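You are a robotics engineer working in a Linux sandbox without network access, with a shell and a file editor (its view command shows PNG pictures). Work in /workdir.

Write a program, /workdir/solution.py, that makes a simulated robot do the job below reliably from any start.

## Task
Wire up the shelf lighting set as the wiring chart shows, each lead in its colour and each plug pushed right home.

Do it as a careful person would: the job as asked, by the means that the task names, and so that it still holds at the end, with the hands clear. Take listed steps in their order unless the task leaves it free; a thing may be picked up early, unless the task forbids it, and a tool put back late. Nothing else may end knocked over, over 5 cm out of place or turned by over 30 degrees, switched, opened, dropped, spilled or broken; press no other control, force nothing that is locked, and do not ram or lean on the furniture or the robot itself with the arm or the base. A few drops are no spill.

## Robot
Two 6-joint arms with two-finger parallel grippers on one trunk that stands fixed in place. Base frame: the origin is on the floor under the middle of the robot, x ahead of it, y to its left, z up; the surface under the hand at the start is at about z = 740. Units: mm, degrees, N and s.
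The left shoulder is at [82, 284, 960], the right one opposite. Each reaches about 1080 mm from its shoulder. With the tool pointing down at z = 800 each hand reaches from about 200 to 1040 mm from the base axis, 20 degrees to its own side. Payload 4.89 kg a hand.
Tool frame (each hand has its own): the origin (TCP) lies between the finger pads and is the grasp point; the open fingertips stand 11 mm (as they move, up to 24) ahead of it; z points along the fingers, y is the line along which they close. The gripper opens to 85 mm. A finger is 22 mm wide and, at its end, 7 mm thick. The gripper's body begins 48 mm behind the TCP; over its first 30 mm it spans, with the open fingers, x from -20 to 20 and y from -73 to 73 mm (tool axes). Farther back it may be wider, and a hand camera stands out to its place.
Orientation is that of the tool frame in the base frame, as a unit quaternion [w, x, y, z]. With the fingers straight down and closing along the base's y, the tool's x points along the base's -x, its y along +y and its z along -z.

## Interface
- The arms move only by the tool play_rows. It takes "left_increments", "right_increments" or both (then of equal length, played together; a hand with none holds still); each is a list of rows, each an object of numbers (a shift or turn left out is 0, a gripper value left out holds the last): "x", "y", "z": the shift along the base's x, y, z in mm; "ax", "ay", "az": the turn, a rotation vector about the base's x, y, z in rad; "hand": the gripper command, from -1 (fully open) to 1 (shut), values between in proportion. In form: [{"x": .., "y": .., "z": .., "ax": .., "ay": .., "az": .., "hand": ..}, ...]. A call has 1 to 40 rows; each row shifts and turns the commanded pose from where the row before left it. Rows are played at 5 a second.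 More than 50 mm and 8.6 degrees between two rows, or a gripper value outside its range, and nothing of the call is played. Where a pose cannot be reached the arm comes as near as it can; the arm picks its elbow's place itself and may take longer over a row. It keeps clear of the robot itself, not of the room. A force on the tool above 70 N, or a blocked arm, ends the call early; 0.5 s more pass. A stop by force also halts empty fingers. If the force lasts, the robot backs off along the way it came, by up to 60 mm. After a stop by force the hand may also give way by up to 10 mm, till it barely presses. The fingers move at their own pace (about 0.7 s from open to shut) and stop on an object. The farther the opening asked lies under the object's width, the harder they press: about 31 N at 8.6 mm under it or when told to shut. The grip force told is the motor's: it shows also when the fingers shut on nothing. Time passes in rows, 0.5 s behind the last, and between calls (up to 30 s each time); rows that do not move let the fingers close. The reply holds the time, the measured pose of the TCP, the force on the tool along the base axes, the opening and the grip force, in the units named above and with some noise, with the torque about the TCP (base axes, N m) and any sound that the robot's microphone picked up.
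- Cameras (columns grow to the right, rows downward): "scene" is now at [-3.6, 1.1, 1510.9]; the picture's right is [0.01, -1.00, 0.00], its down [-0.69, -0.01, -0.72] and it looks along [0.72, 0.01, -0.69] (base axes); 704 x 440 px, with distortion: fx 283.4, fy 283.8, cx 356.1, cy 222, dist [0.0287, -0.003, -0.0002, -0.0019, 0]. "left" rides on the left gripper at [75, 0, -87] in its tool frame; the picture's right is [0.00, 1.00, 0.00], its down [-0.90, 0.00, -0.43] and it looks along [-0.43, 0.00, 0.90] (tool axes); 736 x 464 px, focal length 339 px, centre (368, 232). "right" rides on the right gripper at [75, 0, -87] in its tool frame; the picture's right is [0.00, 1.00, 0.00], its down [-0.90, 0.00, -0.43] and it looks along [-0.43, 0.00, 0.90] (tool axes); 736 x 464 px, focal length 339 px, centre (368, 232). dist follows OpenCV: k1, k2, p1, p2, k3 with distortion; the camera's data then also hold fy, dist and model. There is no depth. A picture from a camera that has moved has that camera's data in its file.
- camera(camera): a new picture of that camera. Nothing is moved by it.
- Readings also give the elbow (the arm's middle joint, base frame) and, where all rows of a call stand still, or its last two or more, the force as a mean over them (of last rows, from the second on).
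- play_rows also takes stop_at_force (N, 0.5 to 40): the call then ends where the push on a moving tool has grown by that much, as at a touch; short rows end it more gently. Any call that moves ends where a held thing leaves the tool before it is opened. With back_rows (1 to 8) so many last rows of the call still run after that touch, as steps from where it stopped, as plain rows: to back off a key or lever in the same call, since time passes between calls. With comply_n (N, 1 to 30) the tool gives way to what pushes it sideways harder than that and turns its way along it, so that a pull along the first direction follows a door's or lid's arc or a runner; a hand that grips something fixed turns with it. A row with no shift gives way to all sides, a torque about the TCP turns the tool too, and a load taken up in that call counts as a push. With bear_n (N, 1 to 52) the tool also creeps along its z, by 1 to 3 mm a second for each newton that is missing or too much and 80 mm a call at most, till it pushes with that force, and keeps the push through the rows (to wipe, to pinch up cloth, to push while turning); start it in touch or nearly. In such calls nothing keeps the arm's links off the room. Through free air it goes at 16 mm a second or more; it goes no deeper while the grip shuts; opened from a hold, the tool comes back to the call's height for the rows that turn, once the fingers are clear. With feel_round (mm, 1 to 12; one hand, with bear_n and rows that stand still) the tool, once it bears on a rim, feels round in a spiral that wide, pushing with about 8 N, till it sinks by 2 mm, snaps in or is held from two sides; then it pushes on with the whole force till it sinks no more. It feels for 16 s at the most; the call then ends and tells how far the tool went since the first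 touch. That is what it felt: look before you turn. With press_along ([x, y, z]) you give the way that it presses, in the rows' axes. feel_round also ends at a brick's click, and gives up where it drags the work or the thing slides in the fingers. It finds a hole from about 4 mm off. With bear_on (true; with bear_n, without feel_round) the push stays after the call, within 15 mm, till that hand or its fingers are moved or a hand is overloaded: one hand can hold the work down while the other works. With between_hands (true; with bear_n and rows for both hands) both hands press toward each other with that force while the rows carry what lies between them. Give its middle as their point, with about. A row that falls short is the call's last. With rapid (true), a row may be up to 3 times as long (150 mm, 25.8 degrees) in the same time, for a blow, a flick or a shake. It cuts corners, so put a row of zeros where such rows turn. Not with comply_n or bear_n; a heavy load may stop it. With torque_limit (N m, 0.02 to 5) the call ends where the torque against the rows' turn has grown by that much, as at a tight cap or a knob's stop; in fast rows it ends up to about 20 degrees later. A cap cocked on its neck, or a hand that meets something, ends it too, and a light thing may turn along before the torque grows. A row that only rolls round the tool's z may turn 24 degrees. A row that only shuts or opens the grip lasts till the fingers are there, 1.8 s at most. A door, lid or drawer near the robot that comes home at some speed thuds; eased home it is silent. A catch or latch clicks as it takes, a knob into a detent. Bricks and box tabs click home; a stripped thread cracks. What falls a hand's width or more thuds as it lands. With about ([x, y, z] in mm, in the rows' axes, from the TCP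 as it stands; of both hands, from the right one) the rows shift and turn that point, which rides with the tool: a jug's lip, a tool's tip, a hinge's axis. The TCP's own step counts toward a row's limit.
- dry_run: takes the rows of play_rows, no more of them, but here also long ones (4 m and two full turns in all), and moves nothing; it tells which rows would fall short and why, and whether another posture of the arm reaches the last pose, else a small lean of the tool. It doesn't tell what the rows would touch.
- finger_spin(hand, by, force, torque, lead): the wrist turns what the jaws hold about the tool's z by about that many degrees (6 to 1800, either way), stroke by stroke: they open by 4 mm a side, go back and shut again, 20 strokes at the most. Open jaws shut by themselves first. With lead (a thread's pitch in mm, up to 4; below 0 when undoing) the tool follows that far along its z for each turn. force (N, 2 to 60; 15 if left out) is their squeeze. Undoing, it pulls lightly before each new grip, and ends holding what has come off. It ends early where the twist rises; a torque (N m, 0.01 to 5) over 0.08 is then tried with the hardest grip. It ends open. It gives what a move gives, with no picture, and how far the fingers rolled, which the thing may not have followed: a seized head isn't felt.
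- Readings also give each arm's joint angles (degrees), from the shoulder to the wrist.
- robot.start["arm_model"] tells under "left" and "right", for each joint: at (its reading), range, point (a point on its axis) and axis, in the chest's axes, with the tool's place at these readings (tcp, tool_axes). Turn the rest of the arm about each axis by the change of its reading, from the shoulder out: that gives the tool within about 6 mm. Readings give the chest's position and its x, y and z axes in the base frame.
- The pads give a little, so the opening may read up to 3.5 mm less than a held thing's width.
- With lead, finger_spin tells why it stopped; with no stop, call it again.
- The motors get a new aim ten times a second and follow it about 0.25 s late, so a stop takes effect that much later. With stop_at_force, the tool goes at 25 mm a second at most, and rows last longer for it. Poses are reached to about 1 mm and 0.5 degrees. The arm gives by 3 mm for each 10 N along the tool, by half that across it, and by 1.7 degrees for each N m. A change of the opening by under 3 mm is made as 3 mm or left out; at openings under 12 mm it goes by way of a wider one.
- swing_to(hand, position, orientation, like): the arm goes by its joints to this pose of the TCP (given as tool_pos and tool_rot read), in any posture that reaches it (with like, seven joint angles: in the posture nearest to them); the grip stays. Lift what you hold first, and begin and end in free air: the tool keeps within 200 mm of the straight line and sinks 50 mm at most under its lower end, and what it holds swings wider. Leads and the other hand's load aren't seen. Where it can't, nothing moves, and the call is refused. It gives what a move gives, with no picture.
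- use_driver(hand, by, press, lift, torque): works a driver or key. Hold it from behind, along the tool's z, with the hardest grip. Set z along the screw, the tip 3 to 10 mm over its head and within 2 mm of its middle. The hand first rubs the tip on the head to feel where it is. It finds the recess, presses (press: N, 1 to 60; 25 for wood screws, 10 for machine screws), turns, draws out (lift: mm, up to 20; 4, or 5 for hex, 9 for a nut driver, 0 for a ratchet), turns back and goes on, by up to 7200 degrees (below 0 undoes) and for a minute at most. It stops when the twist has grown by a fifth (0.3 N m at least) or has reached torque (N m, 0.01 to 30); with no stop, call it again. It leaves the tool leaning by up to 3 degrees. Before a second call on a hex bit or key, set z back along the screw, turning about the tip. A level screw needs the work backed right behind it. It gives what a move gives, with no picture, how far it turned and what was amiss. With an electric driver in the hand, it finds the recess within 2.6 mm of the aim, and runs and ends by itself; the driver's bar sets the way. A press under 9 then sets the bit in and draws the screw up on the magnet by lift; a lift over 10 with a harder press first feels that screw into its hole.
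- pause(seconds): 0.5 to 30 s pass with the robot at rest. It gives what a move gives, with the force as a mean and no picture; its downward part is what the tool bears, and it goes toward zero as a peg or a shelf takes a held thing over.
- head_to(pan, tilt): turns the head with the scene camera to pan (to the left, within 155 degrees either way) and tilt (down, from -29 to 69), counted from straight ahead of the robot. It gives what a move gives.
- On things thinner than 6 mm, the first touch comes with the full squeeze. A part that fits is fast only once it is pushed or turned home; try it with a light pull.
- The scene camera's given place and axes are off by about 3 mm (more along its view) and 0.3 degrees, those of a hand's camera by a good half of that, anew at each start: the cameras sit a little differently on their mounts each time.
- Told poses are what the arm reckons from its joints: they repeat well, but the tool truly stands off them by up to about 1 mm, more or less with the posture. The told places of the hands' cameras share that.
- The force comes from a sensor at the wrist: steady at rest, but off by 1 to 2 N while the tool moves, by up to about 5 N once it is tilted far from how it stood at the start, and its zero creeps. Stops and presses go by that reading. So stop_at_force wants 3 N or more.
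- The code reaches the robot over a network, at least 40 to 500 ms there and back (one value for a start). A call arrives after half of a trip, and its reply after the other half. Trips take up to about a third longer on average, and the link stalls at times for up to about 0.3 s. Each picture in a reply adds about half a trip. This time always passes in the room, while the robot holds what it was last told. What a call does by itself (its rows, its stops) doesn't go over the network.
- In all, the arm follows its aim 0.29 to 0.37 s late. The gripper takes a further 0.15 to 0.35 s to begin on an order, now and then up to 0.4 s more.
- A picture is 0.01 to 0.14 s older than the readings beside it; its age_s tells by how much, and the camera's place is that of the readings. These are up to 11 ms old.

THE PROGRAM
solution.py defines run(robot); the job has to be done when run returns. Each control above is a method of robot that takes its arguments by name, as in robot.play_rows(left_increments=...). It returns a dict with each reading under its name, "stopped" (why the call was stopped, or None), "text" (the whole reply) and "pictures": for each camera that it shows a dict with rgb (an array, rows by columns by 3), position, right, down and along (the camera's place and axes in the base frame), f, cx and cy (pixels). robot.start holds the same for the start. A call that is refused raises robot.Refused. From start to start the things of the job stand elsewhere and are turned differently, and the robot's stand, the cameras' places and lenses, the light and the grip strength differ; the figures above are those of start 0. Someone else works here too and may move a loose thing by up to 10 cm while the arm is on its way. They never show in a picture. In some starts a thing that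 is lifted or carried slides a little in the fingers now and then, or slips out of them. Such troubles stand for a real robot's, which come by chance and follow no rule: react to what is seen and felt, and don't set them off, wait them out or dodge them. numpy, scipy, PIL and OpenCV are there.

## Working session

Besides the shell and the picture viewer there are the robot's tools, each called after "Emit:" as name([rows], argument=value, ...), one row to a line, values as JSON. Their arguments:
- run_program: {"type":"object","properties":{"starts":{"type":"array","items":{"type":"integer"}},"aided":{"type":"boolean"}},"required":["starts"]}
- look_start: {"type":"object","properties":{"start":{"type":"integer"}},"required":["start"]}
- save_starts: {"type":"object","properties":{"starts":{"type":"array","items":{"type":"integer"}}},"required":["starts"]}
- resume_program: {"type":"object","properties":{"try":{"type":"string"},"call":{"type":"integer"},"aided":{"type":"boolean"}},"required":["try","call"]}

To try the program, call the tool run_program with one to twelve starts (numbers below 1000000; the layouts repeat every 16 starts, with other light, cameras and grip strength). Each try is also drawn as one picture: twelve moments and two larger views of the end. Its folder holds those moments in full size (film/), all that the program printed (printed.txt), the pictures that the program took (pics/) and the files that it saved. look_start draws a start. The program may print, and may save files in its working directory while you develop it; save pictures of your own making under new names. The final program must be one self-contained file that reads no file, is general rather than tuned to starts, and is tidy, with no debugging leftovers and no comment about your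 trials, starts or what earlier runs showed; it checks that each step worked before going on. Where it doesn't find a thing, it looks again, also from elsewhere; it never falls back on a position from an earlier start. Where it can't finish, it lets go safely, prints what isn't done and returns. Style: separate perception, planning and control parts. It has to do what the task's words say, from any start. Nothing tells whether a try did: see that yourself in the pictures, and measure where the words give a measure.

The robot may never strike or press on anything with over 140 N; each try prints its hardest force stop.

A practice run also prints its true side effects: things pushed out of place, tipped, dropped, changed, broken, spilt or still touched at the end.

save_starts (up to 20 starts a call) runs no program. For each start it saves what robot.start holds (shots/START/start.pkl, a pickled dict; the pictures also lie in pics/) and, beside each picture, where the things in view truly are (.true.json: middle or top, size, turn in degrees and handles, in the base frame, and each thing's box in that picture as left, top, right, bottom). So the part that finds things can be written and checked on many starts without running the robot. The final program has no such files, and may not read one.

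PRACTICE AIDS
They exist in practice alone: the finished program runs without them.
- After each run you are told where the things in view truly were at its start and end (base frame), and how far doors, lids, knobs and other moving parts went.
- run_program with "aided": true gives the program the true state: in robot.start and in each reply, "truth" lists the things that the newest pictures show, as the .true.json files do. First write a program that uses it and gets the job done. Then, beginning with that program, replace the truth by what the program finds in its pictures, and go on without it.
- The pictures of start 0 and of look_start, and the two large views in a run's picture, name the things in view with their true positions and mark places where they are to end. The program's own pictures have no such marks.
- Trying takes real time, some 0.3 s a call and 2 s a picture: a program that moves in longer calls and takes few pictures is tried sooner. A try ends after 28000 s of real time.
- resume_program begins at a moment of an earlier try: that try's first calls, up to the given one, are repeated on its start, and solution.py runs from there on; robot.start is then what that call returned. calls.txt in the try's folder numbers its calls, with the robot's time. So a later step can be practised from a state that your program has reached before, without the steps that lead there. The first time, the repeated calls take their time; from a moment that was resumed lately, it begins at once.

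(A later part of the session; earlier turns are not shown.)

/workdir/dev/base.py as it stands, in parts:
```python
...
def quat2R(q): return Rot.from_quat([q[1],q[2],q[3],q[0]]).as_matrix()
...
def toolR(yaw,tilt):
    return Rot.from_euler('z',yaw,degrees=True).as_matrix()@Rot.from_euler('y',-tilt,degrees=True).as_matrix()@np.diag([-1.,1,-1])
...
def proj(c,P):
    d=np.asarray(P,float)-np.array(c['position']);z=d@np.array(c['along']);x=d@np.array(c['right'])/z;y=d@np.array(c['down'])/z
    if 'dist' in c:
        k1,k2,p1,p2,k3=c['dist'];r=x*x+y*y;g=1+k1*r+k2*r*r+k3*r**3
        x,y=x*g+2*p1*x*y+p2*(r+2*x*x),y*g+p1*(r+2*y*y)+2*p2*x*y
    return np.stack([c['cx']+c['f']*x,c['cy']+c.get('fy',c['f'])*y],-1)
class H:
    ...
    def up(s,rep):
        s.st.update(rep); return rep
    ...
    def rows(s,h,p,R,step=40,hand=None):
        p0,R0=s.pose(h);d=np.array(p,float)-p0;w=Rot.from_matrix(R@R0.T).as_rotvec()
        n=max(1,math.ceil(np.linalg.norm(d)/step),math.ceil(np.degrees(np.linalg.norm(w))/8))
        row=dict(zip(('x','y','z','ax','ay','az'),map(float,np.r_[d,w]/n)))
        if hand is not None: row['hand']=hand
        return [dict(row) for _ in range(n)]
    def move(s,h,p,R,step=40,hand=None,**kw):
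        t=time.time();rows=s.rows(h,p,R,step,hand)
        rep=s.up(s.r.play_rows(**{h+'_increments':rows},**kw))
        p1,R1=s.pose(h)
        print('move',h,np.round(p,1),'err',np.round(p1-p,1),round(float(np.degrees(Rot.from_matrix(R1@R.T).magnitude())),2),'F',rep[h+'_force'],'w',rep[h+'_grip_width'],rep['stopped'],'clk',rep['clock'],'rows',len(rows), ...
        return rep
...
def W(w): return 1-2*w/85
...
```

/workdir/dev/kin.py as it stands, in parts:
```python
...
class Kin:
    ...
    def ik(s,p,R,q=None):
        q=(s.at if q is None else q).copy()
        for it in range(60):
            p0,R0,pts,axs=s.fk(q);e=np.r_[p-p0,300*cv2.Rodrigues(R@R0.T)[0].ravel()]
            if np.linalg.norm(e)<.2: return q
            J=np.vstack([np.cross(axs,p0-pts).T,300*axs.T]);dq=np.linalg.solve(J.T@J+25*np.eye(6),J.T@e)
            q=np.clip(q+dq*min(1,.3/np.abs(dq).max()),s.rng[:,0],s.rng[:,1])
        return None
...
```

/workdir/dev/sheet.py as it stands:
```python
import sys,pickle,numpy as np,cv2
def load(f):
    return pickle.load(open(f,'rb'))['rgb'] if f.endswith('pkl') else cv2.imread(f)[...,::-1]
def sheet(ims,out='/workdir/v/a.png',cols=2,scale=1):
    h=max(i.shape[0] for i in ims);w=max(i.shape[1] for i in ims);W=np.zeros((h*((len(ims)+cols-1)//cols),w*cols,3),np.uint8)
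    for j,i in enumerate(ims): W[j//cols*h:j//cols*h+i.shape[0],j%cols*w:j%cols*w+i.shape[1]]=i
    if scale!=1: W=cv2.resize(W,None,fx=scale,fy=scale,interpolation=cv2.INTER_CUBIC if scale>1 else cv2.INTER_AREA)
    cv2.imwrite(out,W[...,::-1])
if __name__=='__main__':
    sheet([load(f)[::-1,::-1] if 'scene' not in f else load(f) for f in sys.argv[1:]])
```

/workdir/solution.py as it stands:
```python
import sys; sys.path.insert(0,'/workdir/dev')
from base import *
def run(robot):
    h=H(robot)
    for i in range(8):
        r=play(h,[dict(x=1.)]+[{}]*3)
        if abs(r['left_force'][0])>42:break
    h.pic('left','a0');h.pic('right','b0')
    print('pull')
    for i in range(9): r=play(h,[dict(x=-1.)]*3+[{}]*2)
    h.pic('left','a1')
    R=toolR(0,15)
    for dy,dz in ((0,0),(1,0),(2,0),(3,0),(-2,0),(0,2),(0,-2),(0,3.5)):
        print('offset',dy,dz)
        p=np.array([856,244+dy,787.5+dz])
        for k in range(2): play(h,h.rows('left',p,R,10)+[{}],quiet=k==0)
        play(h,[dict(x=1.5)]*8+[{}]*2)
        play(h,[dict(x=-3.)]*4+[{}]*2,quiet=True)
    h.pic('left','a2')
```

View /workdir/v/a.png

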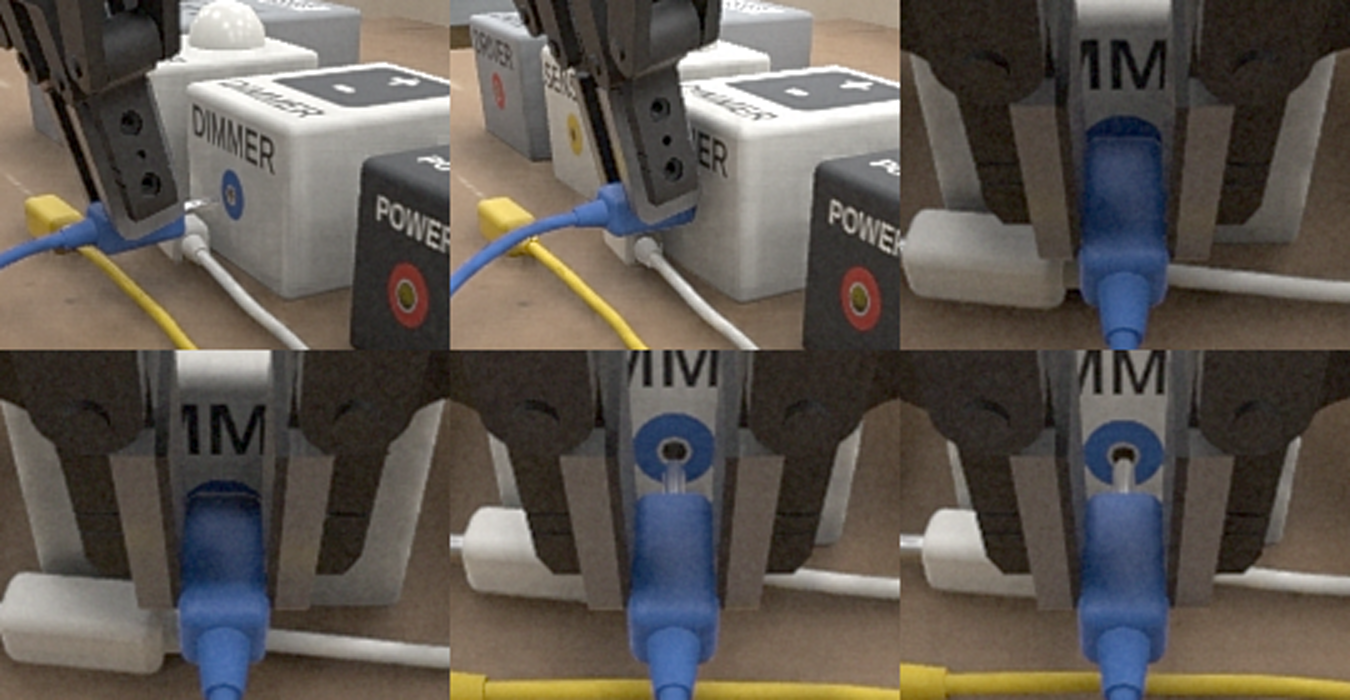

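```bash
cd /workdir/dev; cat > m2.py <<'EOF'
from base import *
from sheet import *
ims=[]
for i in range(16):
    s=pickle.load(open(f'../shots/{i}/start.pkl','rb'))
    for h in ('left','right'):
        c=s['pictures'][h];R=quat2R(s[h+'_tool_rot']);o=R.T@(c['position']-s[h+'_tool_pos'])
        if i<5: print(i,h,o.round(1),(R.T@c['along']).round(4),(R.T@c['right']).round(4),c['f'],c['cx'],c['cy'],c.get('dist'),s[h+'_grip_width'],'scene f',s['pictures']['scene']['f'])
        if i in (0,1,2,3,5,7,9,12):
            im=c['rgb'];im=np.hstack([im[265:335,195:265],im[265:335,472:542]])[::-1,::-1];im=(255*(im/255.)**.6).astype(np.uint8)
            im=cv2.resize(im,None,fx=2.5,fy=2.5,interpolation=cv2.INTER_CUBIC);im[::25,::5]=(0,255,0);im[::5,::25]=(0,255,0);ims.append(im)
sheet(ims,cols=4)
print([pickle.load(open(f'../shots/{i}/start.pkl','rb'))['pictures']['left']['f'] for i in range(16)])
EOF
python3 m2.py
```

```text
0 left [ 75.7  -0.6 -87.2] [-4.299e-01  7.000e-04  9.028e-01] [1.6e-03 1.0e+00 1.0e-04] 338.9 368.0 232.0 None 85.0 scene f 283.4
0 right [ 75.2  -0.3 -87.4] [-4.298e-01 -3.000e-04  9.029e-01] [-5.e-04  1.e+00  0.e+00] 338.9 368.0 232.0 None 85.0 scene f 283.4
1 left [ 74.9  -0.6 -87.3] [-4.292e-01  1.000e-04  9.032e-01] [9.e-04 1.e+00 3.e-04] 338.9 368.0 232.0 None 85.2 scene f 316.3
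1 right [ 74.9  -0.6 -87.4] [-4.282e-01  8.000e-04  9.037e-01] [0.0018 1.     0.    ] 338.9 368.0 232.0 None 85.2 scene f 316.3
2 left [ 75.7   0.3 -87.2] [-4.308e-01 -6.000e-04  9.024e-01] [3.e-04 1.e+00 9.e-04] 338.9 368.0 232.0 None 85.3 scene f 363.2
2 right [ 75.8   0.2 -87.9] [-0.4306 -0.0019  0.9025] [0.     1.     0.0021] 338.9 368.0 232.0 None 85.3 scene f 363.2
3 left [ 75.4   0.9 -87.2] [-0.4324 -0.0015  0.9017] [-0.0013  1.      0.001 ] 338.9 368.0 232.0 None 85.2 scene f 314.3
3 right [ 75.3   0.5 -87.7] [-0.4312 -0.0022  0.9023] [-0.0013  1.      0.0019] 338.9 368.0 232.0 None 85.2 scene f 314.3
4 left [ 74.7   0.9 -87.3] [-4.300e-01  3.000e-04  9.029e-01] [-0.0016  1.     -0.0012] 338.9 368.0 232.0 None 85.1 scene f 279.6
4 right [ 75.4   0.6 -87.2] [-4.307e-01  7.000e-04  9.025e-01] [-0.002   1.     -0.0017] 338.9 368.0 232.0 None 85.1 scene f 279.6
[338.9, 338.9, 338.9, 338.9, 338.9, 338.9, 338.9, 338.9, 338.9, 338.9, 338.9, 338.9, 338.9, 338.9, 338.9, 338.9]
```

View /workdir/v/a.png

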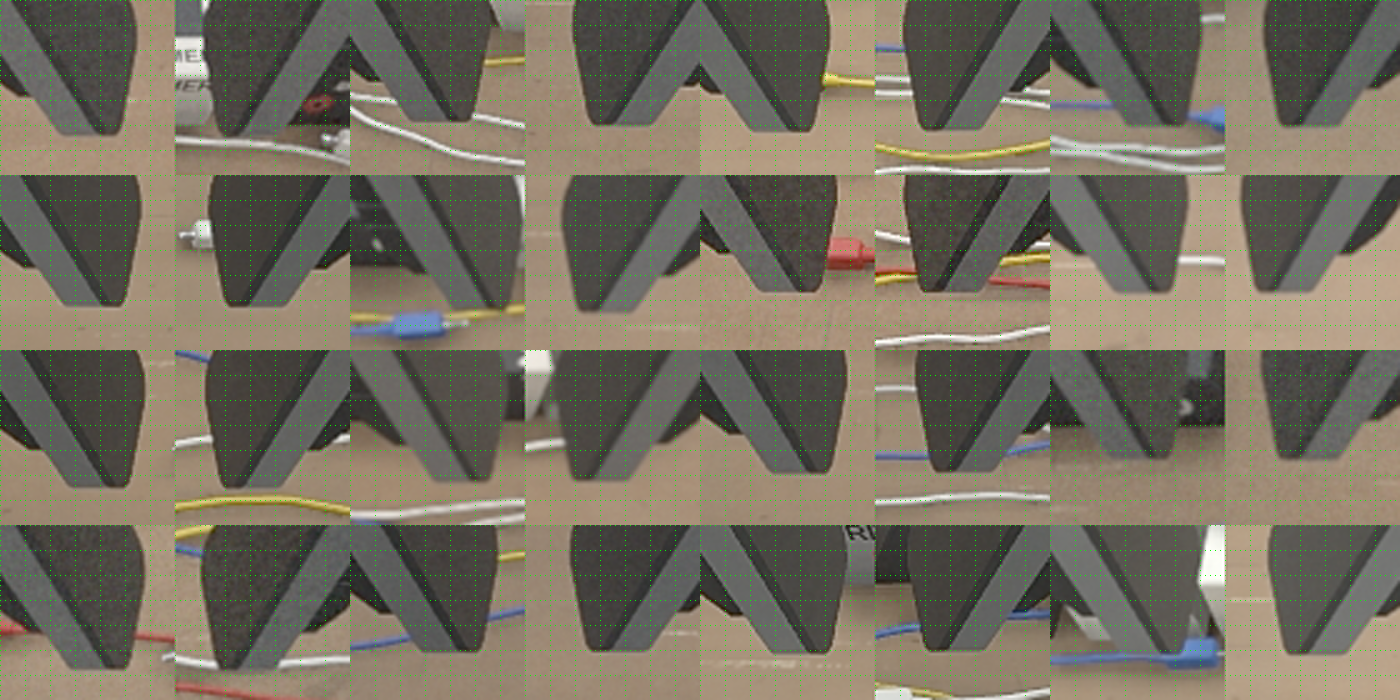

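```bash
cd /workdir/dev; cat >> base.py <<'EOF'
def ortho(c,z,x0,x1,y0,y1,s):
    X,Y=np.meshgrid(np.arange(x1,x0,-s),np.arange(y1,y0,-s),indexing='ij')
    uv=proj(c,np.stack([X,Y,np.full(X.shape,float(z))],-1)).astype(np.float32)
    return cv2.remap(c['rgb'],uv[...,0],uv[...,1],cv2.INTER_LINEAR)
def ctrl(c):
    o=ortho(c,785,650,1250,-700,700,4.).astype(np.float32)
    g=np.log(o.mean(-1)+8);brown=(np.log((o[...,0]+4)/(o[...,2]+4))>.3).astype(np.float32)
    inner=cv2.blur(g,(58,26));front=np.roll(cv2.blur(g,(58,10)),-30,0);bf=np.roll(cv2.blur(brown,(120,30)),-45,0)
    side=np.minimum(np.roll(cv2.blur(g,(12,14)),42,1),np.roll(cv2.blur(g,(12,14)),-42,1))
    sc=(np.minimum(front,side)-inner)*bf;sc[-50:]=0
    i,j=np.unravel_index(sc.argmax(),sc.shape);return 1250-4*i,700-4*j,sc.max()
EOF
python3 -c "
from base import *
from sheet import *
ims=[]
for i in range(16):
    c=pickle.load(open(f'../shots/{i}/start.pkl','rb'))['pictures']['scene'];print(i,np.round(ctrl(c),2),end='; ')
    o=ortho(c,745,540,1300,-750,800,3.3);o[int((1300-895)/3.3),::4]=(0,255,0);o[::4,int(800/3.3)]=(0,255,0);ims.append(o)
sheet(ims,cols=4)"
```

```text
0 [8.9e+02 6.0e+01 4.4e-01]; 1 [ 1.154e+03 -5.320e+02  6.300e-01]; 2 [934.   392.     0.96]; 3 [ 1.006e+03 -3.120e+02  7.500e-01]; 4 [ 874.   -292.      1.02]; 5 [1.014e+03 4.120e+02 8.000e-01]; 6 [9.70e+02 4.24e+02 8.20e-01]; 7 [1.15e+03 4.84e+02 6.90e-01]; 8 [9.30e+02 3.76e+02 7.30e-01]; 9 [886.   396.     1.07]; 10 [ 9.90e+02 -4.52e+02  7.30e-01]; 11 [ 9.18e+02 -3.04e+02  7.30e-01]; 12 [ 1.23e+03 -5.64e+02  9.20e-01]; 13 [ 9.1e+02 -7.2e+01  9.0e-01]; 14 [1.054e+03 6.360e+02 8.100e-01]; 15 [ 1.05e+03 -5.96e+02  6.80e-01]; 
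```

View /workdir/v/a.png

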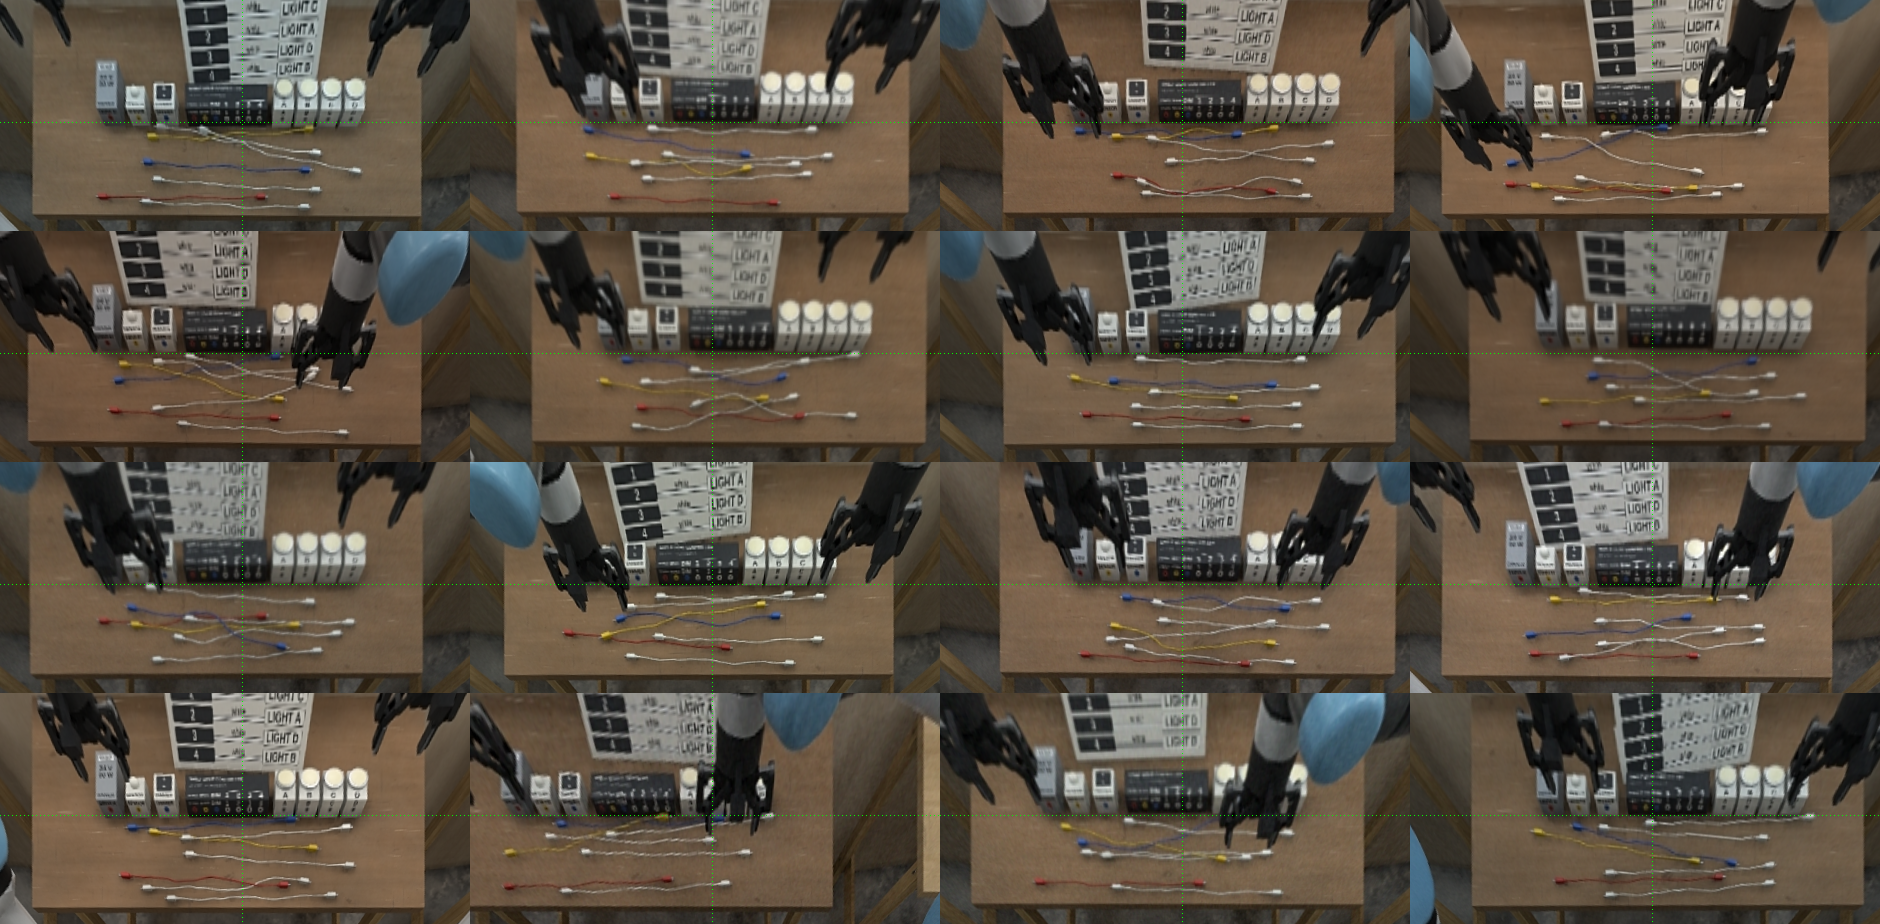

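```bash
cd /workdir/dev; cat > e4.py <<'EOF'
import sys; sys.path.insert(0,'/workdir/dev')
from base import *
from kin import Kin
CAM=np.array([75,0,-87.])
def run(robot):
    h=H(robot);out={'start':{k:v for k,v in robot.start.items() if k!='pictures'}}
    things=robot.start['truth']; things=things['things'] if isinstance(things,dict) else things
    y0=250 if np.mean([t['centre'][1] for t in things])>180 else 40
    K={a:Kin(robot.start,a) for a in('left','right')}
    def both(pl,Rl,pr,Rr,hand=None):
        L=h.rows('left',pl,Rl,45,hand);R=h.rows('right',pr,Rr,45,hand);n=max(len(L),len(R))
        h.up(robot.play_rows(left_increments=L+[{}]*(n-len(L)),right_increments=R+[{}]*(n-len(R))))
    def pic(c,name):
        rep=h.up(robot.camera(camera=c));p=dict(rep['pictures'][c]);p['state']={k:v for k,v in h.st.items() if k not in('pictures','arm_model','text')};p['hand']=c
        out.setdefault(name,[]).append(p)
    R=toolR(0,45)
    for k in range(4):
        both([840,600-160*k,884],R,[840,-40-160*(3-k) if False else -40-160*k,884],R);pic('left','sweep');pic('right','sweep')
    both([700,560,1000],toolR(0,0),[840,y0-150,930],toolR(0,55));pic('right','chart')
    h.move('right',[880,y0-130,900],toolR(0,65));pic('right','chart')
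    Rl,Rr=toolR(90,-12),toolR(-90,-12)
    for k in range(3):
        both(np.array([780,y0+475-190*k,1020])-Rl@CAM,Rl,np.array([780,y0-95-190*k,1020])-Rr@CAM,Rr);pic('left','survey');pic('right','survey')
    both([680,y0+500,850],toolR(0,0),[680,y0-520,850],toolR(0,0));pic('left','fing');pic('right','fing')
    both([680,y0+500,850],toolR(0,0),[680,y0-520,850],toolR(0,0),hand=W(25));both([680,y0+500,850],toolR(0,0),[680,y0-520,850],toolR(0,0));pic('left','fing25');pic('right','fing25')
    both([560,560,1000],toolR(0,0),[560,-560,1000],toolR(0,0),hand=-1.)
    plugs={tuple(t['centre']):t for p in out['survey'] for t in p['state']['truth'] if 'plug' in t['name']}
    plugs=sorted(plugs.values(),key=lambda t:-(t['centre'][2]+.6*('white' in t['name'])+.001*t['centre'][0]))
    n=0
    for t in plugs:
        c=np.array(t['centre']);a='left' if c[1]>y0 else 'right';hd=90 if a=='left' else -90;R=toolR(hd,0)
        f=np.array([0,np.sign(hd),0.]);o=(-85,85) if c[0]<780 else (-130,20)
        C=[c+[o[0],0,0]-15*f,c+[o[1],0,0]-15*f,c-140*f];P=[np.array([x[0],x[1],930])-R@CAM for x in C]
        if any(K[a].ik(p,R) is None for p in P): continue
        for p in P: h.move(a,p,R);pic(a,'close%d'%n);out['close%d'%n][-1]['target']=t
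        h.move(a,[620,560 if a=='left' else -560,950],R,45)
        n+=1
        if n==3:break
    pickle.dump(out,open('data.pkl','wb'))
EOF
sed -i 's/^        print(.move.,h,/        if np.linalg.norm(p1-p)>3 or rep["stopped"]: print("move",h,/' base.py; cp e4.py ../solution.py
```

```text
(no output)
```

Emit:
run_program(starts=[0,1], aided=true)

```text
start 0: the program ran to its end; ended at 73 s after 54 calls; force stops 0; side effects: none; picture: runs/006_start0/film.png
truly, at the start (base frame, mm): red lead middle [656.0, 198.0, 743.0]; red plug middle [654.0, 460.0, 746.0], turned 0.0 degrees; red plug middle [657.0, -63.0, 746.0], turned -180.0 degrees; yellow lead middle [864.0, 39.0, 743.0]; yellow plug middle [853.0, 300.0, 746.0], turned 2.0 degrees; yellow plug middle [882.0, -223.0, 746.0], turned -176.0 degrees; blue lead middle [757.0, 51.0, 743.0]; blue plug middle [770.0, 314.0, 746.0], turned -3.0 degrees; blue plug middle [746.0, -212.0, 746.0], turned 177.0 degrees; white lead middle [631.0, 55.0, 743.0]; white plug middle [638.0, 316.0, 746.0], turned -2.0 degrees; white plug middle [623.0, -206.0, 746.0], turned 178.0 degrees; white lead middle [696.0, 18.0, 743.0]; white plug middle [711.0, 279.0, 746.0], turned -4.0 degrees; white plug middle [679.0, -243.0, 746.0], turned 176.0 degrees; white lead middle [803.0, -123.0, 744.0]
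truly, at the end (base frame, mm): red lead middle [656.0, 198.0, 743.0]; red plug middle [654.0, 460.0, 746.0], turned 0.0 degrees; red plug middle [657.0, -63.0, 746.0], turned -180.0 degrees; yellow lead middle [864.0, 39.0, 743.0]; yellow plug middle [853.0, 300.0, 746.0], turned 2.0 degrees; yellow plug middle [882.0, -223.0, 746.0], turned -176.0 degrees; blue lead middle [757.0, 51.0, 743.0]; blue plug middle [770.0, 314.0, 746.0], turned -3.0 degrees; blue plug middle [746.0, -212.0, 746.0], turned 177.0 degrees; white lead middle [631.0, 55.0, 743.0]; white plug middle [638.0, 316.0, 746.0], turned -2.0 degrees; white plug middle [623.0, -206.0, 746.0], turned 178.0 degrees; white lead middle [696.0, 18.0, 743.0]; white plug middle [711.0, 279.0, 746.0], turned -4.0 degrees; white plug middle [679.0, -243.0, 746.0], turned 176.0 degrees; white lead middle [803.0, -123.0, 744.0]

start 1: the program ran to its end; ended at 63 s after 54 calls; force stops 0; side effects: none; picture: runs/006_start1/film.png
truly, at the start (base frame, mm): red lead middle [636.0, 61.0, 743.0]; red plug middle [645.0, 322.0, 746.0], turned -2.0 degrees; red plug middle [626.0, -200.0, 746.0], turned 178.0 degrees; yellow lead middle [751.0, 142.0, 743.0]; yellow plug middle [776.0, 402.0, 746.0], turned -7.0 degrees; yellow plug middle [738.0, -114.0, 746.0], turned -169.0 degrees; blue lead middle [823.0, 150.0, 743.0]; blue plug middle [863.0, 410.0, 746.0], turned -9.0 degrees; blue plug middle [784.0, -111.0, 746.0], turned 171.0 degrees; white lead middle [757.0, -9.0, 744.0]; white plug middle [752.0, 252.0, 748.0], turned 3.0 degrees; white plug middle [751.0, -270.0, 746.0], turned -180.0 degrees; white lead middle [711.0, -46.0, 743.0]; white plug middle [703.0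, 215.0, 746.0], turned 2.0 degrees; white plug middle [718.0, -307.0, 746.0], turned -178.0 degrees; white lead middle [774.0, -114.0, 743.0]
truly, at the end (base frame, mm): red lead middle [636.0, 61.0, 743.0]; red plug middle [645.0, 322.0, 746.0], turned -2.0 degrees; red plug middle [626.0, -200.0, 746.0], turned 178.0 degrees; yellow lead middle [751.0, 142.0, 743.0]; yellow plug middle [776.0, 402.0, 746.0], turned -7.0 degrees; yellow plug middle [738.0, -114.0, 746.0], turned -169.0 degrees; blue lead middle [823.0, 150.0, 743.0]; blue plug middle [863.0, 410.0, 746.0], turned -9.0 degrees; blue plug middle [784.0, -111.0, 746.0], turned 171.0 degrees; white lead middle [757.0, -9.0, 744.0]; white plug middle [752.0, 252.0, 748.0], turned 3.0 degrees; white plug middle [751.0, -270.0, 746.0], turned -180.0 degrees; white lead middle [711.0, -46.0, 743.0]; white plug middle [703.0, 215.0, 746.0], turned 2.0 degrees; white plug middle [718.0, -307.0, 746.0], turned -178.0 degrees; white lead middle [774.0, -114.0, 743.0]
```

```bash
cd /workdir/runs; ls; ls -la --time-style=full-iso 006*/data.pkl 007*/data.pkl 006*/pics/000_left.png 007*/pics/000_left.png; df -h /workdir | tail -1
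```

```text
002_start1
003_start0
004_start0
005_start0
006_start0
006_start1
-rw-r--r-- 1 agent agent 29822981 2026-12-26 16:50:19.431654855 +0000 006_start0/data.pkl
-rw-r--r-- 1 agent agent   513967 1970-01-01 00:00:00.000000000 +0000 006_start0/pics/000_left.png
-rw-r--r-- 1 agent agent 29822958 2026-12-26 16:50:17.323654755 +0000 006_start1/data.pkl
-rw-r--r-- 1 agent agent   439435 1970-01-01 00:00:00.000000000 +0000 006_start1/pics/000_left.png
/dev/vda        252G  1.6G   80G   2% /ls: cannot access '007*/data.pkl': No such file or directory
ls: cannot access '007*/pics/000_left.png': No such file or directory
```

Emit:
run_program(starts=[2,3,4,5,7,8,13,14], aided=true)

```text
start 2: the program ran to its end; ended at 95 s after 54 calls; force stops 0; side effects: none; picture: runs/007_start2/film.png
truly, at the start (base frame, mm): red lead middle [681.0, -34.0, 744.0]; red plug middle [717.0, 217.0, 746.0], turned -3.0 degrees; red plug middle [664.0, -290.0, 746.0], turned 168.0 degrees; yellow lead middle [856.0, -38.0, 743.0]; yellow plug middle [843.0, 223.0, 746.0], turned 2.0 degrees; yellow plug middle [869.0, -299.0, 746.0], turned -176.0 degrees; blue lead middle [856.0, 82.0, 743.0]; blue plug middle [862.0, 344.0, 746.0], turned 0.0 degrees; blue plug middle [849.0, -179.0, 748.0], turned -174.0 degrees; white lead middle [652.0, -140.0, 743.0]; white plug middle [657.0, 121.0, 746.0], turned -1.0 degrees; white plug middle [647.0, -401.0, 746.0], turned 179.0 degrees; white lead middle [683.0, -117.0, 743.0]; white plug middle [696.0, 138.0, 747.0], turned -19.0 degrees; white plug middle [694.0, -371.0, 746.0], turned 166.0 degrees; white lead middle [791.0, -218.0, 743.0]
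truly, at the end (base frame, mm): red lead middle [681.0, -34.0, 744.0]; red plug middle [717.0, 217.0, 746.0], turned -3.0 degrees; red plug middle [664.0, -290.0, 746.0], turned 168.0 degrees; yellow lead middle [856.0, -38.0, 743.0]; yellow plug middle [843.0, 223.0, 746.0], turned 2.0 degrees; yellow plug middle [869.0, -299.0, 746.0], turned -176.0 degrees; blue lead middle [856.0, 82.0, 743.0]; blue plug middle [862.0, 344.0, 746.0], turned 0.0 degrees; blue plug middle [849.0, -179.0, 748.0], turned -174.0 degrees; white lead middle [652.0, -140.0, 743.0]; white plug middle [657.0, 121.0, 746.0], turned -1.0 degrees; white plug middle [647.0, -401.0, 746.0], turned 179.0 degrees; white lead middle [683.0, -117.0, 743.0]; white plug middle [696.0, 138.0, 747.0], turned -19.0 degrees; white plug middle [694.0, -371.0, 746.0], turned 166.0 degrees; white lead middle [791.0, -218.0, 743.0]

start 3: the program ran to its end; ended at 62 s after 54 calls; force stops 0; side effects: none; picture: runs/007_start3/film.png
truly, at the start (base frame, mm): red lead middle [678.0, 207.0, 743.0]; red plug middle [693.0, 466.0, 746.0], turned -3.0 degrees; red plug middle [670.0, -53.0, 746.0], turned 178.0 degrees; yellow lead middle [682.0, 120.0, 744.0]; yellow plug middle [685.0, 382.0, 749.0], turned -4.0 degrees; yellow plug middle [678.0, -143.0, 748.0], turned 179.0 degrees; blue lead middle [821.0, 208.0, 743.0]; blue plug middle [762.0, 464.0, 746.0], turned 12.0 degrees; blue plug middle [880.0, -46.0, 746.0], turned 179.0 degrees; white lead middle [650.0, 43.0, 743.0]; white plug middle [643.0, 304.0, 746.0], turned 2.0 degrees; white plug middle [656.0, -218.0, 746.0], turned -178.0 degrees; white lead middle [693.0, -28.0, 743.0]; white plug middle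 [711.0, 232.0, 746.0], turned -6.0 degrees; white plug middle [685.0, -289.0, 746.0], turned -178.0 degrees; white lead middle [795.0, 96.0, 743.0]
truly, at the end (base frame, mm): red lead middle [678.0, 207.0, 743.0]; red plug middle [693.0, 466.0, 746.0], turned -3.0 degrees; red plug middle [670.0, -53.0, 746.0], turned 178.0 degrees; yellow lead middle [682.0, 120.0, 744.0]; yellow plug middle [685.0, 382.0, 749.0], turned -4.0 degrees; yellow plug middle [678.0, -143.0, 748.0], turned 179.0 degrees; blue lead middle [821.0, 208.0, 743.0]; blue plug middle [762.0, 464.0, 746.0], turned 12.0 degrees; blue plug middle [880.0, -46.0, 746.0], turned 179.0 degrees; white lead middle [650.0, 43.0, 743.0]; white plug middle [643.0, 304.0, 746.0], turned 2.0 degrees; white plug middle [656.0, -218.0, 746.0], turned -178.0 degrees; white lead middle [693.0, -28.0, 743.0]; white plug middle [711.0, 232.0, 746.0], turned -6.0 degrees; white plug middle [685.0, -289.0, 746.0], turned -178.0 degrees; white lead middle [795.0, 96.0, 743.0]

start 4: the program ran to its end; ended at 81 s after 54 calls; force stops 0; side effects: none; picture: runs/007_start4/film.png
truly, at the start (base frame, mm): red lead middle [686.0, 151.0, 743.0]; red plug middle [696.0, 412.0, 746.0], turned -3.0 degrees; red plug middle [677.0, -111.0, 746.0], turned 177.0 degrees; yellow lead middle [797.0, 127.0, 743.0]; yellow plug middle [845.0, 384.0, 746.0], turned 1.0 degrees; yellow plug middle [738.0, -128.0, 746.0], turned 175.0 degrees; blue lead middle [833.0, 142.0, 743.0]; blue plug middle [794.0, 402.0, 746.0], turned 9.0 degrees; blue plug middle [878.0, -117.0, 746.0], turned -176.0 degrees; white lead middle [642.0, -73.0, 743.0]; white plug middle [654.0, 188.0, 746.0],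 turned -3.0 degrees; white plug middle [630.0, -334.0, 746.0], turned 177.0 degrees; white lead middle [740.0, 16.0, 745.0]; white plug middle [703.0, 273.0, 746.0], turned 12.0 degrees; white plug middle [813.0, -230.0, 748.0], turned -148.0 degrees; white lead middle [822.0, -91.0, 743.0]
truly, at the end (base frame, mm): red lead middle [686.0, 151.0, 743.0]; red plug middle [696.0, 412.0, 746.0], turned -3.0 degrees; red plug middle [677.0, -111.0, 746.0], turned 177.0 degrees; yellow lead middle [797.0, 127.0, 743.0]; yellow plug middle [845.0, 384.0, 746.0], turned 1.0 degrees; yellow plug middle [738.0, -128.0, 746.0], turned 175.0 degrees; blue lead middle [833.0, 142.0, 743.0]; blue plug middle [794.0, 402.0, 746.0], turned 9.0 degrees; blue plug middle [878.0, -117.0, 746.0], turned -176.0 degrees; white lead middle [642.0, -73.0, 743.0]; white plug middle [654.0, 188.0, 746.0], turned -3.0 degrees; white plug middle [630.0, -334.0, 746.0], turned 177.0 degrees; white lead middle [740.0, 16.0, 745.0]; white plug middle [703.0, 273.0, 746.0], turned 12.0 degrees; white plug middle [813.0, -230.0, 748.0], turned -148.0 degrees; white lead middle [822.0, -91.0, 743.0]

start 5: the program ran to its end; ended at 66 s after 54 calls; force stops 0; side effects: none; picture: runs/007_start5/film.png
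truly, at the start (base frame, mm): red lead middle [685.0, -22.0, 743.0]; red plug middle [705.0, 237.0, 746.0], turned -1.0 degrees; red plug middle [678.0, -281.0, 748.0], turned -172.0 degrees; yellow lead middle [757.0, 97.0, 743.0]; yellow plug middle [787.0, 358.0, 746.0], turned -8.0 degrees; yellow plug middle [733.0, -166.0, 749.0], turned 174.0 degrees; blue lead middle [823.0, 30.0, 745.0]; blue plug middle [858.0, 288.0, 746.0], turned 179.0 degrees; blue plug middle [807.0, -225.0, 746.0], turned 19.0 degrees; white lead middle [682.0, -4.0, 743.0]; white plug middle [643.0, 251.0, 746.0], turned -3.0 degrees; white plug middle [740.0, -257.0, 746.0], turned -169.0 degrees; white lead middle [709.0, -192.0, 744.0]; white plug middle [716.0, 58.0, 747.0], turned 22.0 degrees; white plug middle [680.0, -448.0, 746.0], turned 176.0 degrees; white lead middle [817.0, -37.0, 743.0]
truly, at the end (base frame, mm): red lead middle [685.0, -22.0, 743.0]; red plug middle [705.0, 237.0, 746.0], turned -1.0 degrees; red plug middle [678.0, -281.0, 748.0], turned -172.0 degrees; yellow lead middle [757.0, 97.0, 743.0]; yellow plug middle [787.0, 358.0, 746.0], turned -8.0 degrees; yellow plug middle [733.0, -166.0, 749.0], turned 174.0 degrees; blue lead middle [823.0, 30.0, 745.0]; blue plug middle [858.0, 288.0, 746.0], turned 179.0 degrees; blue plug middle [807.0, -225.0, 746.0], turned 19.0 degrees; white lead middle [682.0, -4.0, 743.0]; white plug middle [643.0, 251.0, 746.0], turned -3.0 degrees; white plug middle [740.0, -257.0, 746.0], turned -169.0 degrees; white lead middle [709.0, -192.0, 744.0]; white plug middle [716.0, 58.0, 747.0], turned 22.0 degrees; white plug middle [680.0, -448.0, 746.0], turned 176.0 degrees; white lead middle [817.0, -37.0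, 743.0]

start 7: the program ran to its end; ended at 80 s after 54 calls; force stops 0; side effects: none; picture: runs/007_start7/film.png
truly, at the start (base frame, mm): red lead middle [662.0, 21.0, 743.0]; red plug middle [646.0, 282.0, 746.0], turned 3.0 degrees; red plug middle [678.0, -240.0, 746.0], turned -177.0 degrees; yellow lead middle [730.0, 89.0, 743.0]; yellow plug middle [717.0, 352.0, 746.0], turned 3.0 degrees; yellow plug middle [744.0, -174.0, 746.0], turned -177.0 degrees; blue lead middle [814.0, -65.0, 743.0]; blue plug middle [799.0, 197.0, 746.0], turned 4.0 degrees; blue plug middle [850.0, -325.0, 746.0], turned -172.0 degrees; white lead middle [642.0, -103.0, 743.0]; white plug middle [644.0, 158.0, 746.0], turned 0.0 degrees; white plug middle [639.0, -364.0, 746.0], turned 180.0 degrees; white lead middle [728.0, -217.0, 743.0]; white plug middle [722.0, 44.0, 746.0], turned 2.0 degrees; white plug middle [736.0, -478.0, 746.0], turned -178.0 degrees; white lead middle [795.0, -74.0, 743.0]
truly, at the end (base frame, mm): red lead middle [662.0, 21.0, 743.0]; red plug middle [646.0, 282.0, 746.0], turned 3.0 degrees; red plug middle [678.0, -240.0, 746.0], turned -177.0 degrees; yellow lead middle [730.0, 89.0, 743.0]; yellow plug middle [717.0, 352.0, 746.0], turned 3.0 degrees; yellow plug middle [744.0, -174.0, 746.0], turned -177.0 degrees; blue lead middle [814.0, -65.0, 743.0]; blue plug middle [799.0, 197.0, 746.0], turned 4.0 degrees; blue plug middle [850.0, -325.0, 746.0], turned -172.0 degrees; white lead middle [642.0, -103.0, 743.0]; white plug middle [644.0, 158.0, 746.0], turned 0.0 degrees; white plug middle [639.0, -364.0, 746.0], turned 180.0 degrees; white lead middle [728.0, -217.0, 743.0]; white plug middle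 [722.0, 44.0, 746.0], turned 2.0 degrees; white plug middle [736.0, -478.0, 746.0], turned -178.0 degrees; white lead middle [795.0, -74.0, 743.0]

start 8: the program ran to its end; ended at 63 s after 54 calls; force stops 0; side effects: none; picture: runs/007_start8/film.png
truly, at the start (base frame, mm): red lead middle [773.0, 192.0, 743.0]; red plug middle [767.0, 451.0, 746.0], turned -1.0 degrees; red plug middle [782.0, -68.0, 746.0], turned -179.0 degrees; yellow lead middle [747.0, 85.0, 743.0]; yellow plug middle [754.0, 348.0, 746.0], turned -3.0 degrees; yellow plug middle [751.0, -178.0, 746.0], turned 180.0 degrees; blue lead middle [760.0, 109.0, 744.0]; blue plug middle [810.0, 360.0, 746.0], turned -12.0 degrees; blue plug middle [681.0, -134.0, 746.0], turned 168.0 degrees; white lead middle [653.0, 14.0, 743.0]; white plug middle [640.0, 275.0, 746.0], turned 3.0 degrees; white plug middle [667.0, -247.0, 746.0], turned -177.0 degrees; white lead middle [723.0, -51.0, 743.0]; white plug middle [712.0, 205.0, 746.0], turned -11.0 degrees; white plug middle [722.0, -310.0, 746.0], turned -176.0 degrees; white lead middle [766.0, -92.0, 743.0]
truly, at the end (base frame, mm): red lead middle [773.0, 192.0, 743.0]; red plug middle [767.0, 451.0, 746.0], turned -1.0 degrees; red plug middle [782.0, -68.0, 746.0], turned -179.0 degrees; yellow lead middle [747.0, 85.0, 743.0]; yellow plug middle [754.0, 348.0, 746.0], turned -3.0 degrees; yellow plug middle [751.0, -178.0, 746.0], turned 180.0 degrees; blue lead middle [760.0, 109.0, 744.0]; blue plug middle [810.0, 360.0, 746.0], turned -12.0 degrees; blue plug middle [681.0, -134.0, 746.0], turned 168.0 degrees; white lead middle [653.0, 14.0, 743.0]; white plug middle [640.0, 275.0, 746.0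], turned 3.0 degrees; white plug middle [667.0, -247.0, 746.0], turned -177.0 degrees; white lead middle [723.0, -51.0, 743.0]; white plug middle [712.0, 205.0, 746.0], turned -11.0 degrees; white plug middle [722.0, -310.0, 746.0], turned -176.0 degrees; white lead middle [766.0, -92.0, 743.0]

start 13: the program ran to its end; ended at 78 s after 54 calls; force stops 0; side effects: none; picture: runs/007_start13/film.png
truly, at the start (base frame, mm): red lead middle [671.0, 409.0, 743.0]; red plug middle [658.0, 670.0, 746.0], turned 3.0 degrees; red plug middle [684.0, 148.0, 746.0], turned -177.0 degrees; yellow lead middle [825.0, 411.0, 743.0]; yellow plug middle [768.0, 666.0, 746.0], turned 9.0 degrees; yellow plug middle [887.0, 157.0, 747.0], turned -177.0 degrees; blue lead middle [872.0, 236.0, 743.0]; blue plug middle [863.0, 500.0, 746.0], turned 2.0 degrees; blue plug middle [882.0, -26.0, 746.0], turned -177.0 degrees; white lead middle [656.0, 219.0, 743.0]; white plug middle [643.0, 480.0, 746.0], turned 3.0 degrees; white plug middle [669.0, -42.0, 746.0], turned -177.0 degrees; white lead middle [815.0, 270.0, 743.0]; white plug middle [821.0, 531.0, 746.0], turned 1.0 degrees; white plug middle [811.0, 9.0, 746.0], turned 179.0 degrees; white lead middle [771.0, 153.0, 743.0]
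truly, at the end (base frame, mm): red lead middle [671.0, 409.0, 743.0]; red plug middle [658.0, 670.0, 746.0], turned 3.0 degrees; red plug middle [684.0, 148.0, 746.0], turned -177.0 degrees; yellow lead middle [825.0, 411.0, 743.0]; yellow plug middle [768.0, 666.0, 746.0], turned 9.0 degrees; yellow plug middle [887.0, 157.0, 747.0], turned -177.0 degrees; blue lead middle [872.0, 236.0, 743.0]; blue plug middle [863.0, 500.0, 746.0], turned 2.0 degrees; blue plug middle [882.0, -26.0, 746.0], turned -177.0 degrees; white lead middle [656.0, 219.0, 743.0]; white plug middle [643.0, 480.0, 746.0], turned 3.0 degrees; white plug middle [669.0, -42.0, 746.0], turned -177.0 degrees; white lead middle [815.0, 270.0, 743.0]; white plug middle [821.0, 531.0, 746.0], turned 1.0 degrees; white plug middle [811.0, 9.0, 746.0], turned 179.0 degrees; white lead middle [771.0, 153.0, 743.0]

start 14: the program ran to its end; ended at 78 s after 54 calls; force stops 0; side effects: none; picture: runs/007_start14/film.png
truly, at the start (base frame, mm): red lead middle [664.0, 207.0, 743.0]; red plug middle [666.0, 468.0, 746.0], turned 0.0 degrees; red plug middle [663.0, -55.0, 746.0], turned 180.0 degrees; yellow lead middle [792.0, 128.0, 743.0]; yellow plug middle [843.0, 385.0, 746.0], turned -8.0 degrees; yellow plug middle [740.0, -130.0, 746.0], turned 168.0 degrees; blue lead middle [813.0, 73.0, 743.0]; blue plug middle [794.0, 331.0, 746.0], turned -4.0 degrees; blue plug middle [877.0, -178.0, 746.0], turned -177.0 degrees; white lead middle [640.0, -46.0, 743.0]; white plug middle [648.0, 215.0, 746.0], turned -2.0 degrees; white plug middle [631.0, -308.0, 746.0], turned 178.0 degrees; white lead middle [752.0, 53.0, 743.0]; white plug middle [761.0, 314.0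, 746.0], turned -1.0 degrees; white plug middle [744.0, -208.0, 746.0], turned 178.0 degrees; white lead middle [760.0, -13.0, 744.0]
truly, at the end (base frame, mm): red lead middle [664.0, 207.0, 743.0]; red plug middle [666.0, 468.0, 746.0], turned 0.0 degrees; red plug middle [663.0, -55.0, 746.0], turned 180.0 degrees; yellow lead middle [792.0, 128.0, 743.0]; yellow plug middle [843.0, 385.0, 746.0], turned -8.0 degrees; yellow plug middle [740.0, -130.0, 746.0], turned 168.0 degrees; blue lead middle [813.0, 73.0, 743.0]; blue plug middle [794.0, 331.0, 746.0], turned -4.0 degrees; blue plug middle [877.0, -178.0, 746.0], turned -177.0 degrees; white lead middle [640.0, -46.0, 743.0]; white plug middle [648.0, 215.0, 746.0], turned -2.0 degrees; white plug middle [631.0, -308.0, 746.0], turned 178.0 degrees; white lead middle [752.0, 53.0, 743.0]; white plug middle [761.0, 314.0, 746.0], turned -1.0 degrees; white plug middle [744.0, -208.0, 746.0], turned 178.0 degrees; white lead middle [760.0, -13.0, 744.0]
```

```bash
cd /workdir/runs; ls -l --time-style=full-iso 00[7-9]*/data.pkl | cut -c30-; grep -h move 00[6-9]*/printed.txt | cut -c1-200 | head; cd ../dev; python3 -c "
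from sheet import *
d=pickle.load(open('../runs/007_start8/data.pkl','rb'));e=pickle.load(open('../runs/007_start4/data.pkl','rb'))
sheet([p['rgb'][::-1,::-1] for p in (d['sweep'][1],d['sweep'][4],d['chart'][0],e['survey'][4],e['close0'][0],e['close0'][2])])"
```

```text
2966 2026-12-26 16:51:34.583658448 +0000 007_start13/data.pkl
2978 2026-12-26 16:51:33.687658405 +0000 007_start14/data.pkl
2982 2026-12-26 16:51:38.579658639 +0000 007_start2/data.pkl
2979 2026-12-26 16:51:19.427657724 +0000 007_start3/data.pkl
2966 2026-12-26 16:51:23.107657899 +0000 007_start4/data.pkl
2963 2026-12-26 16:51:21.419657819 +0000 007_start5/data.pkl
2969 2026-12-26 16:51:20.971657797 +0000 007_start7/data.pkl
2977 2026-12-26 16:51:30.431658250 +0000 007_start8/data.pkl
```

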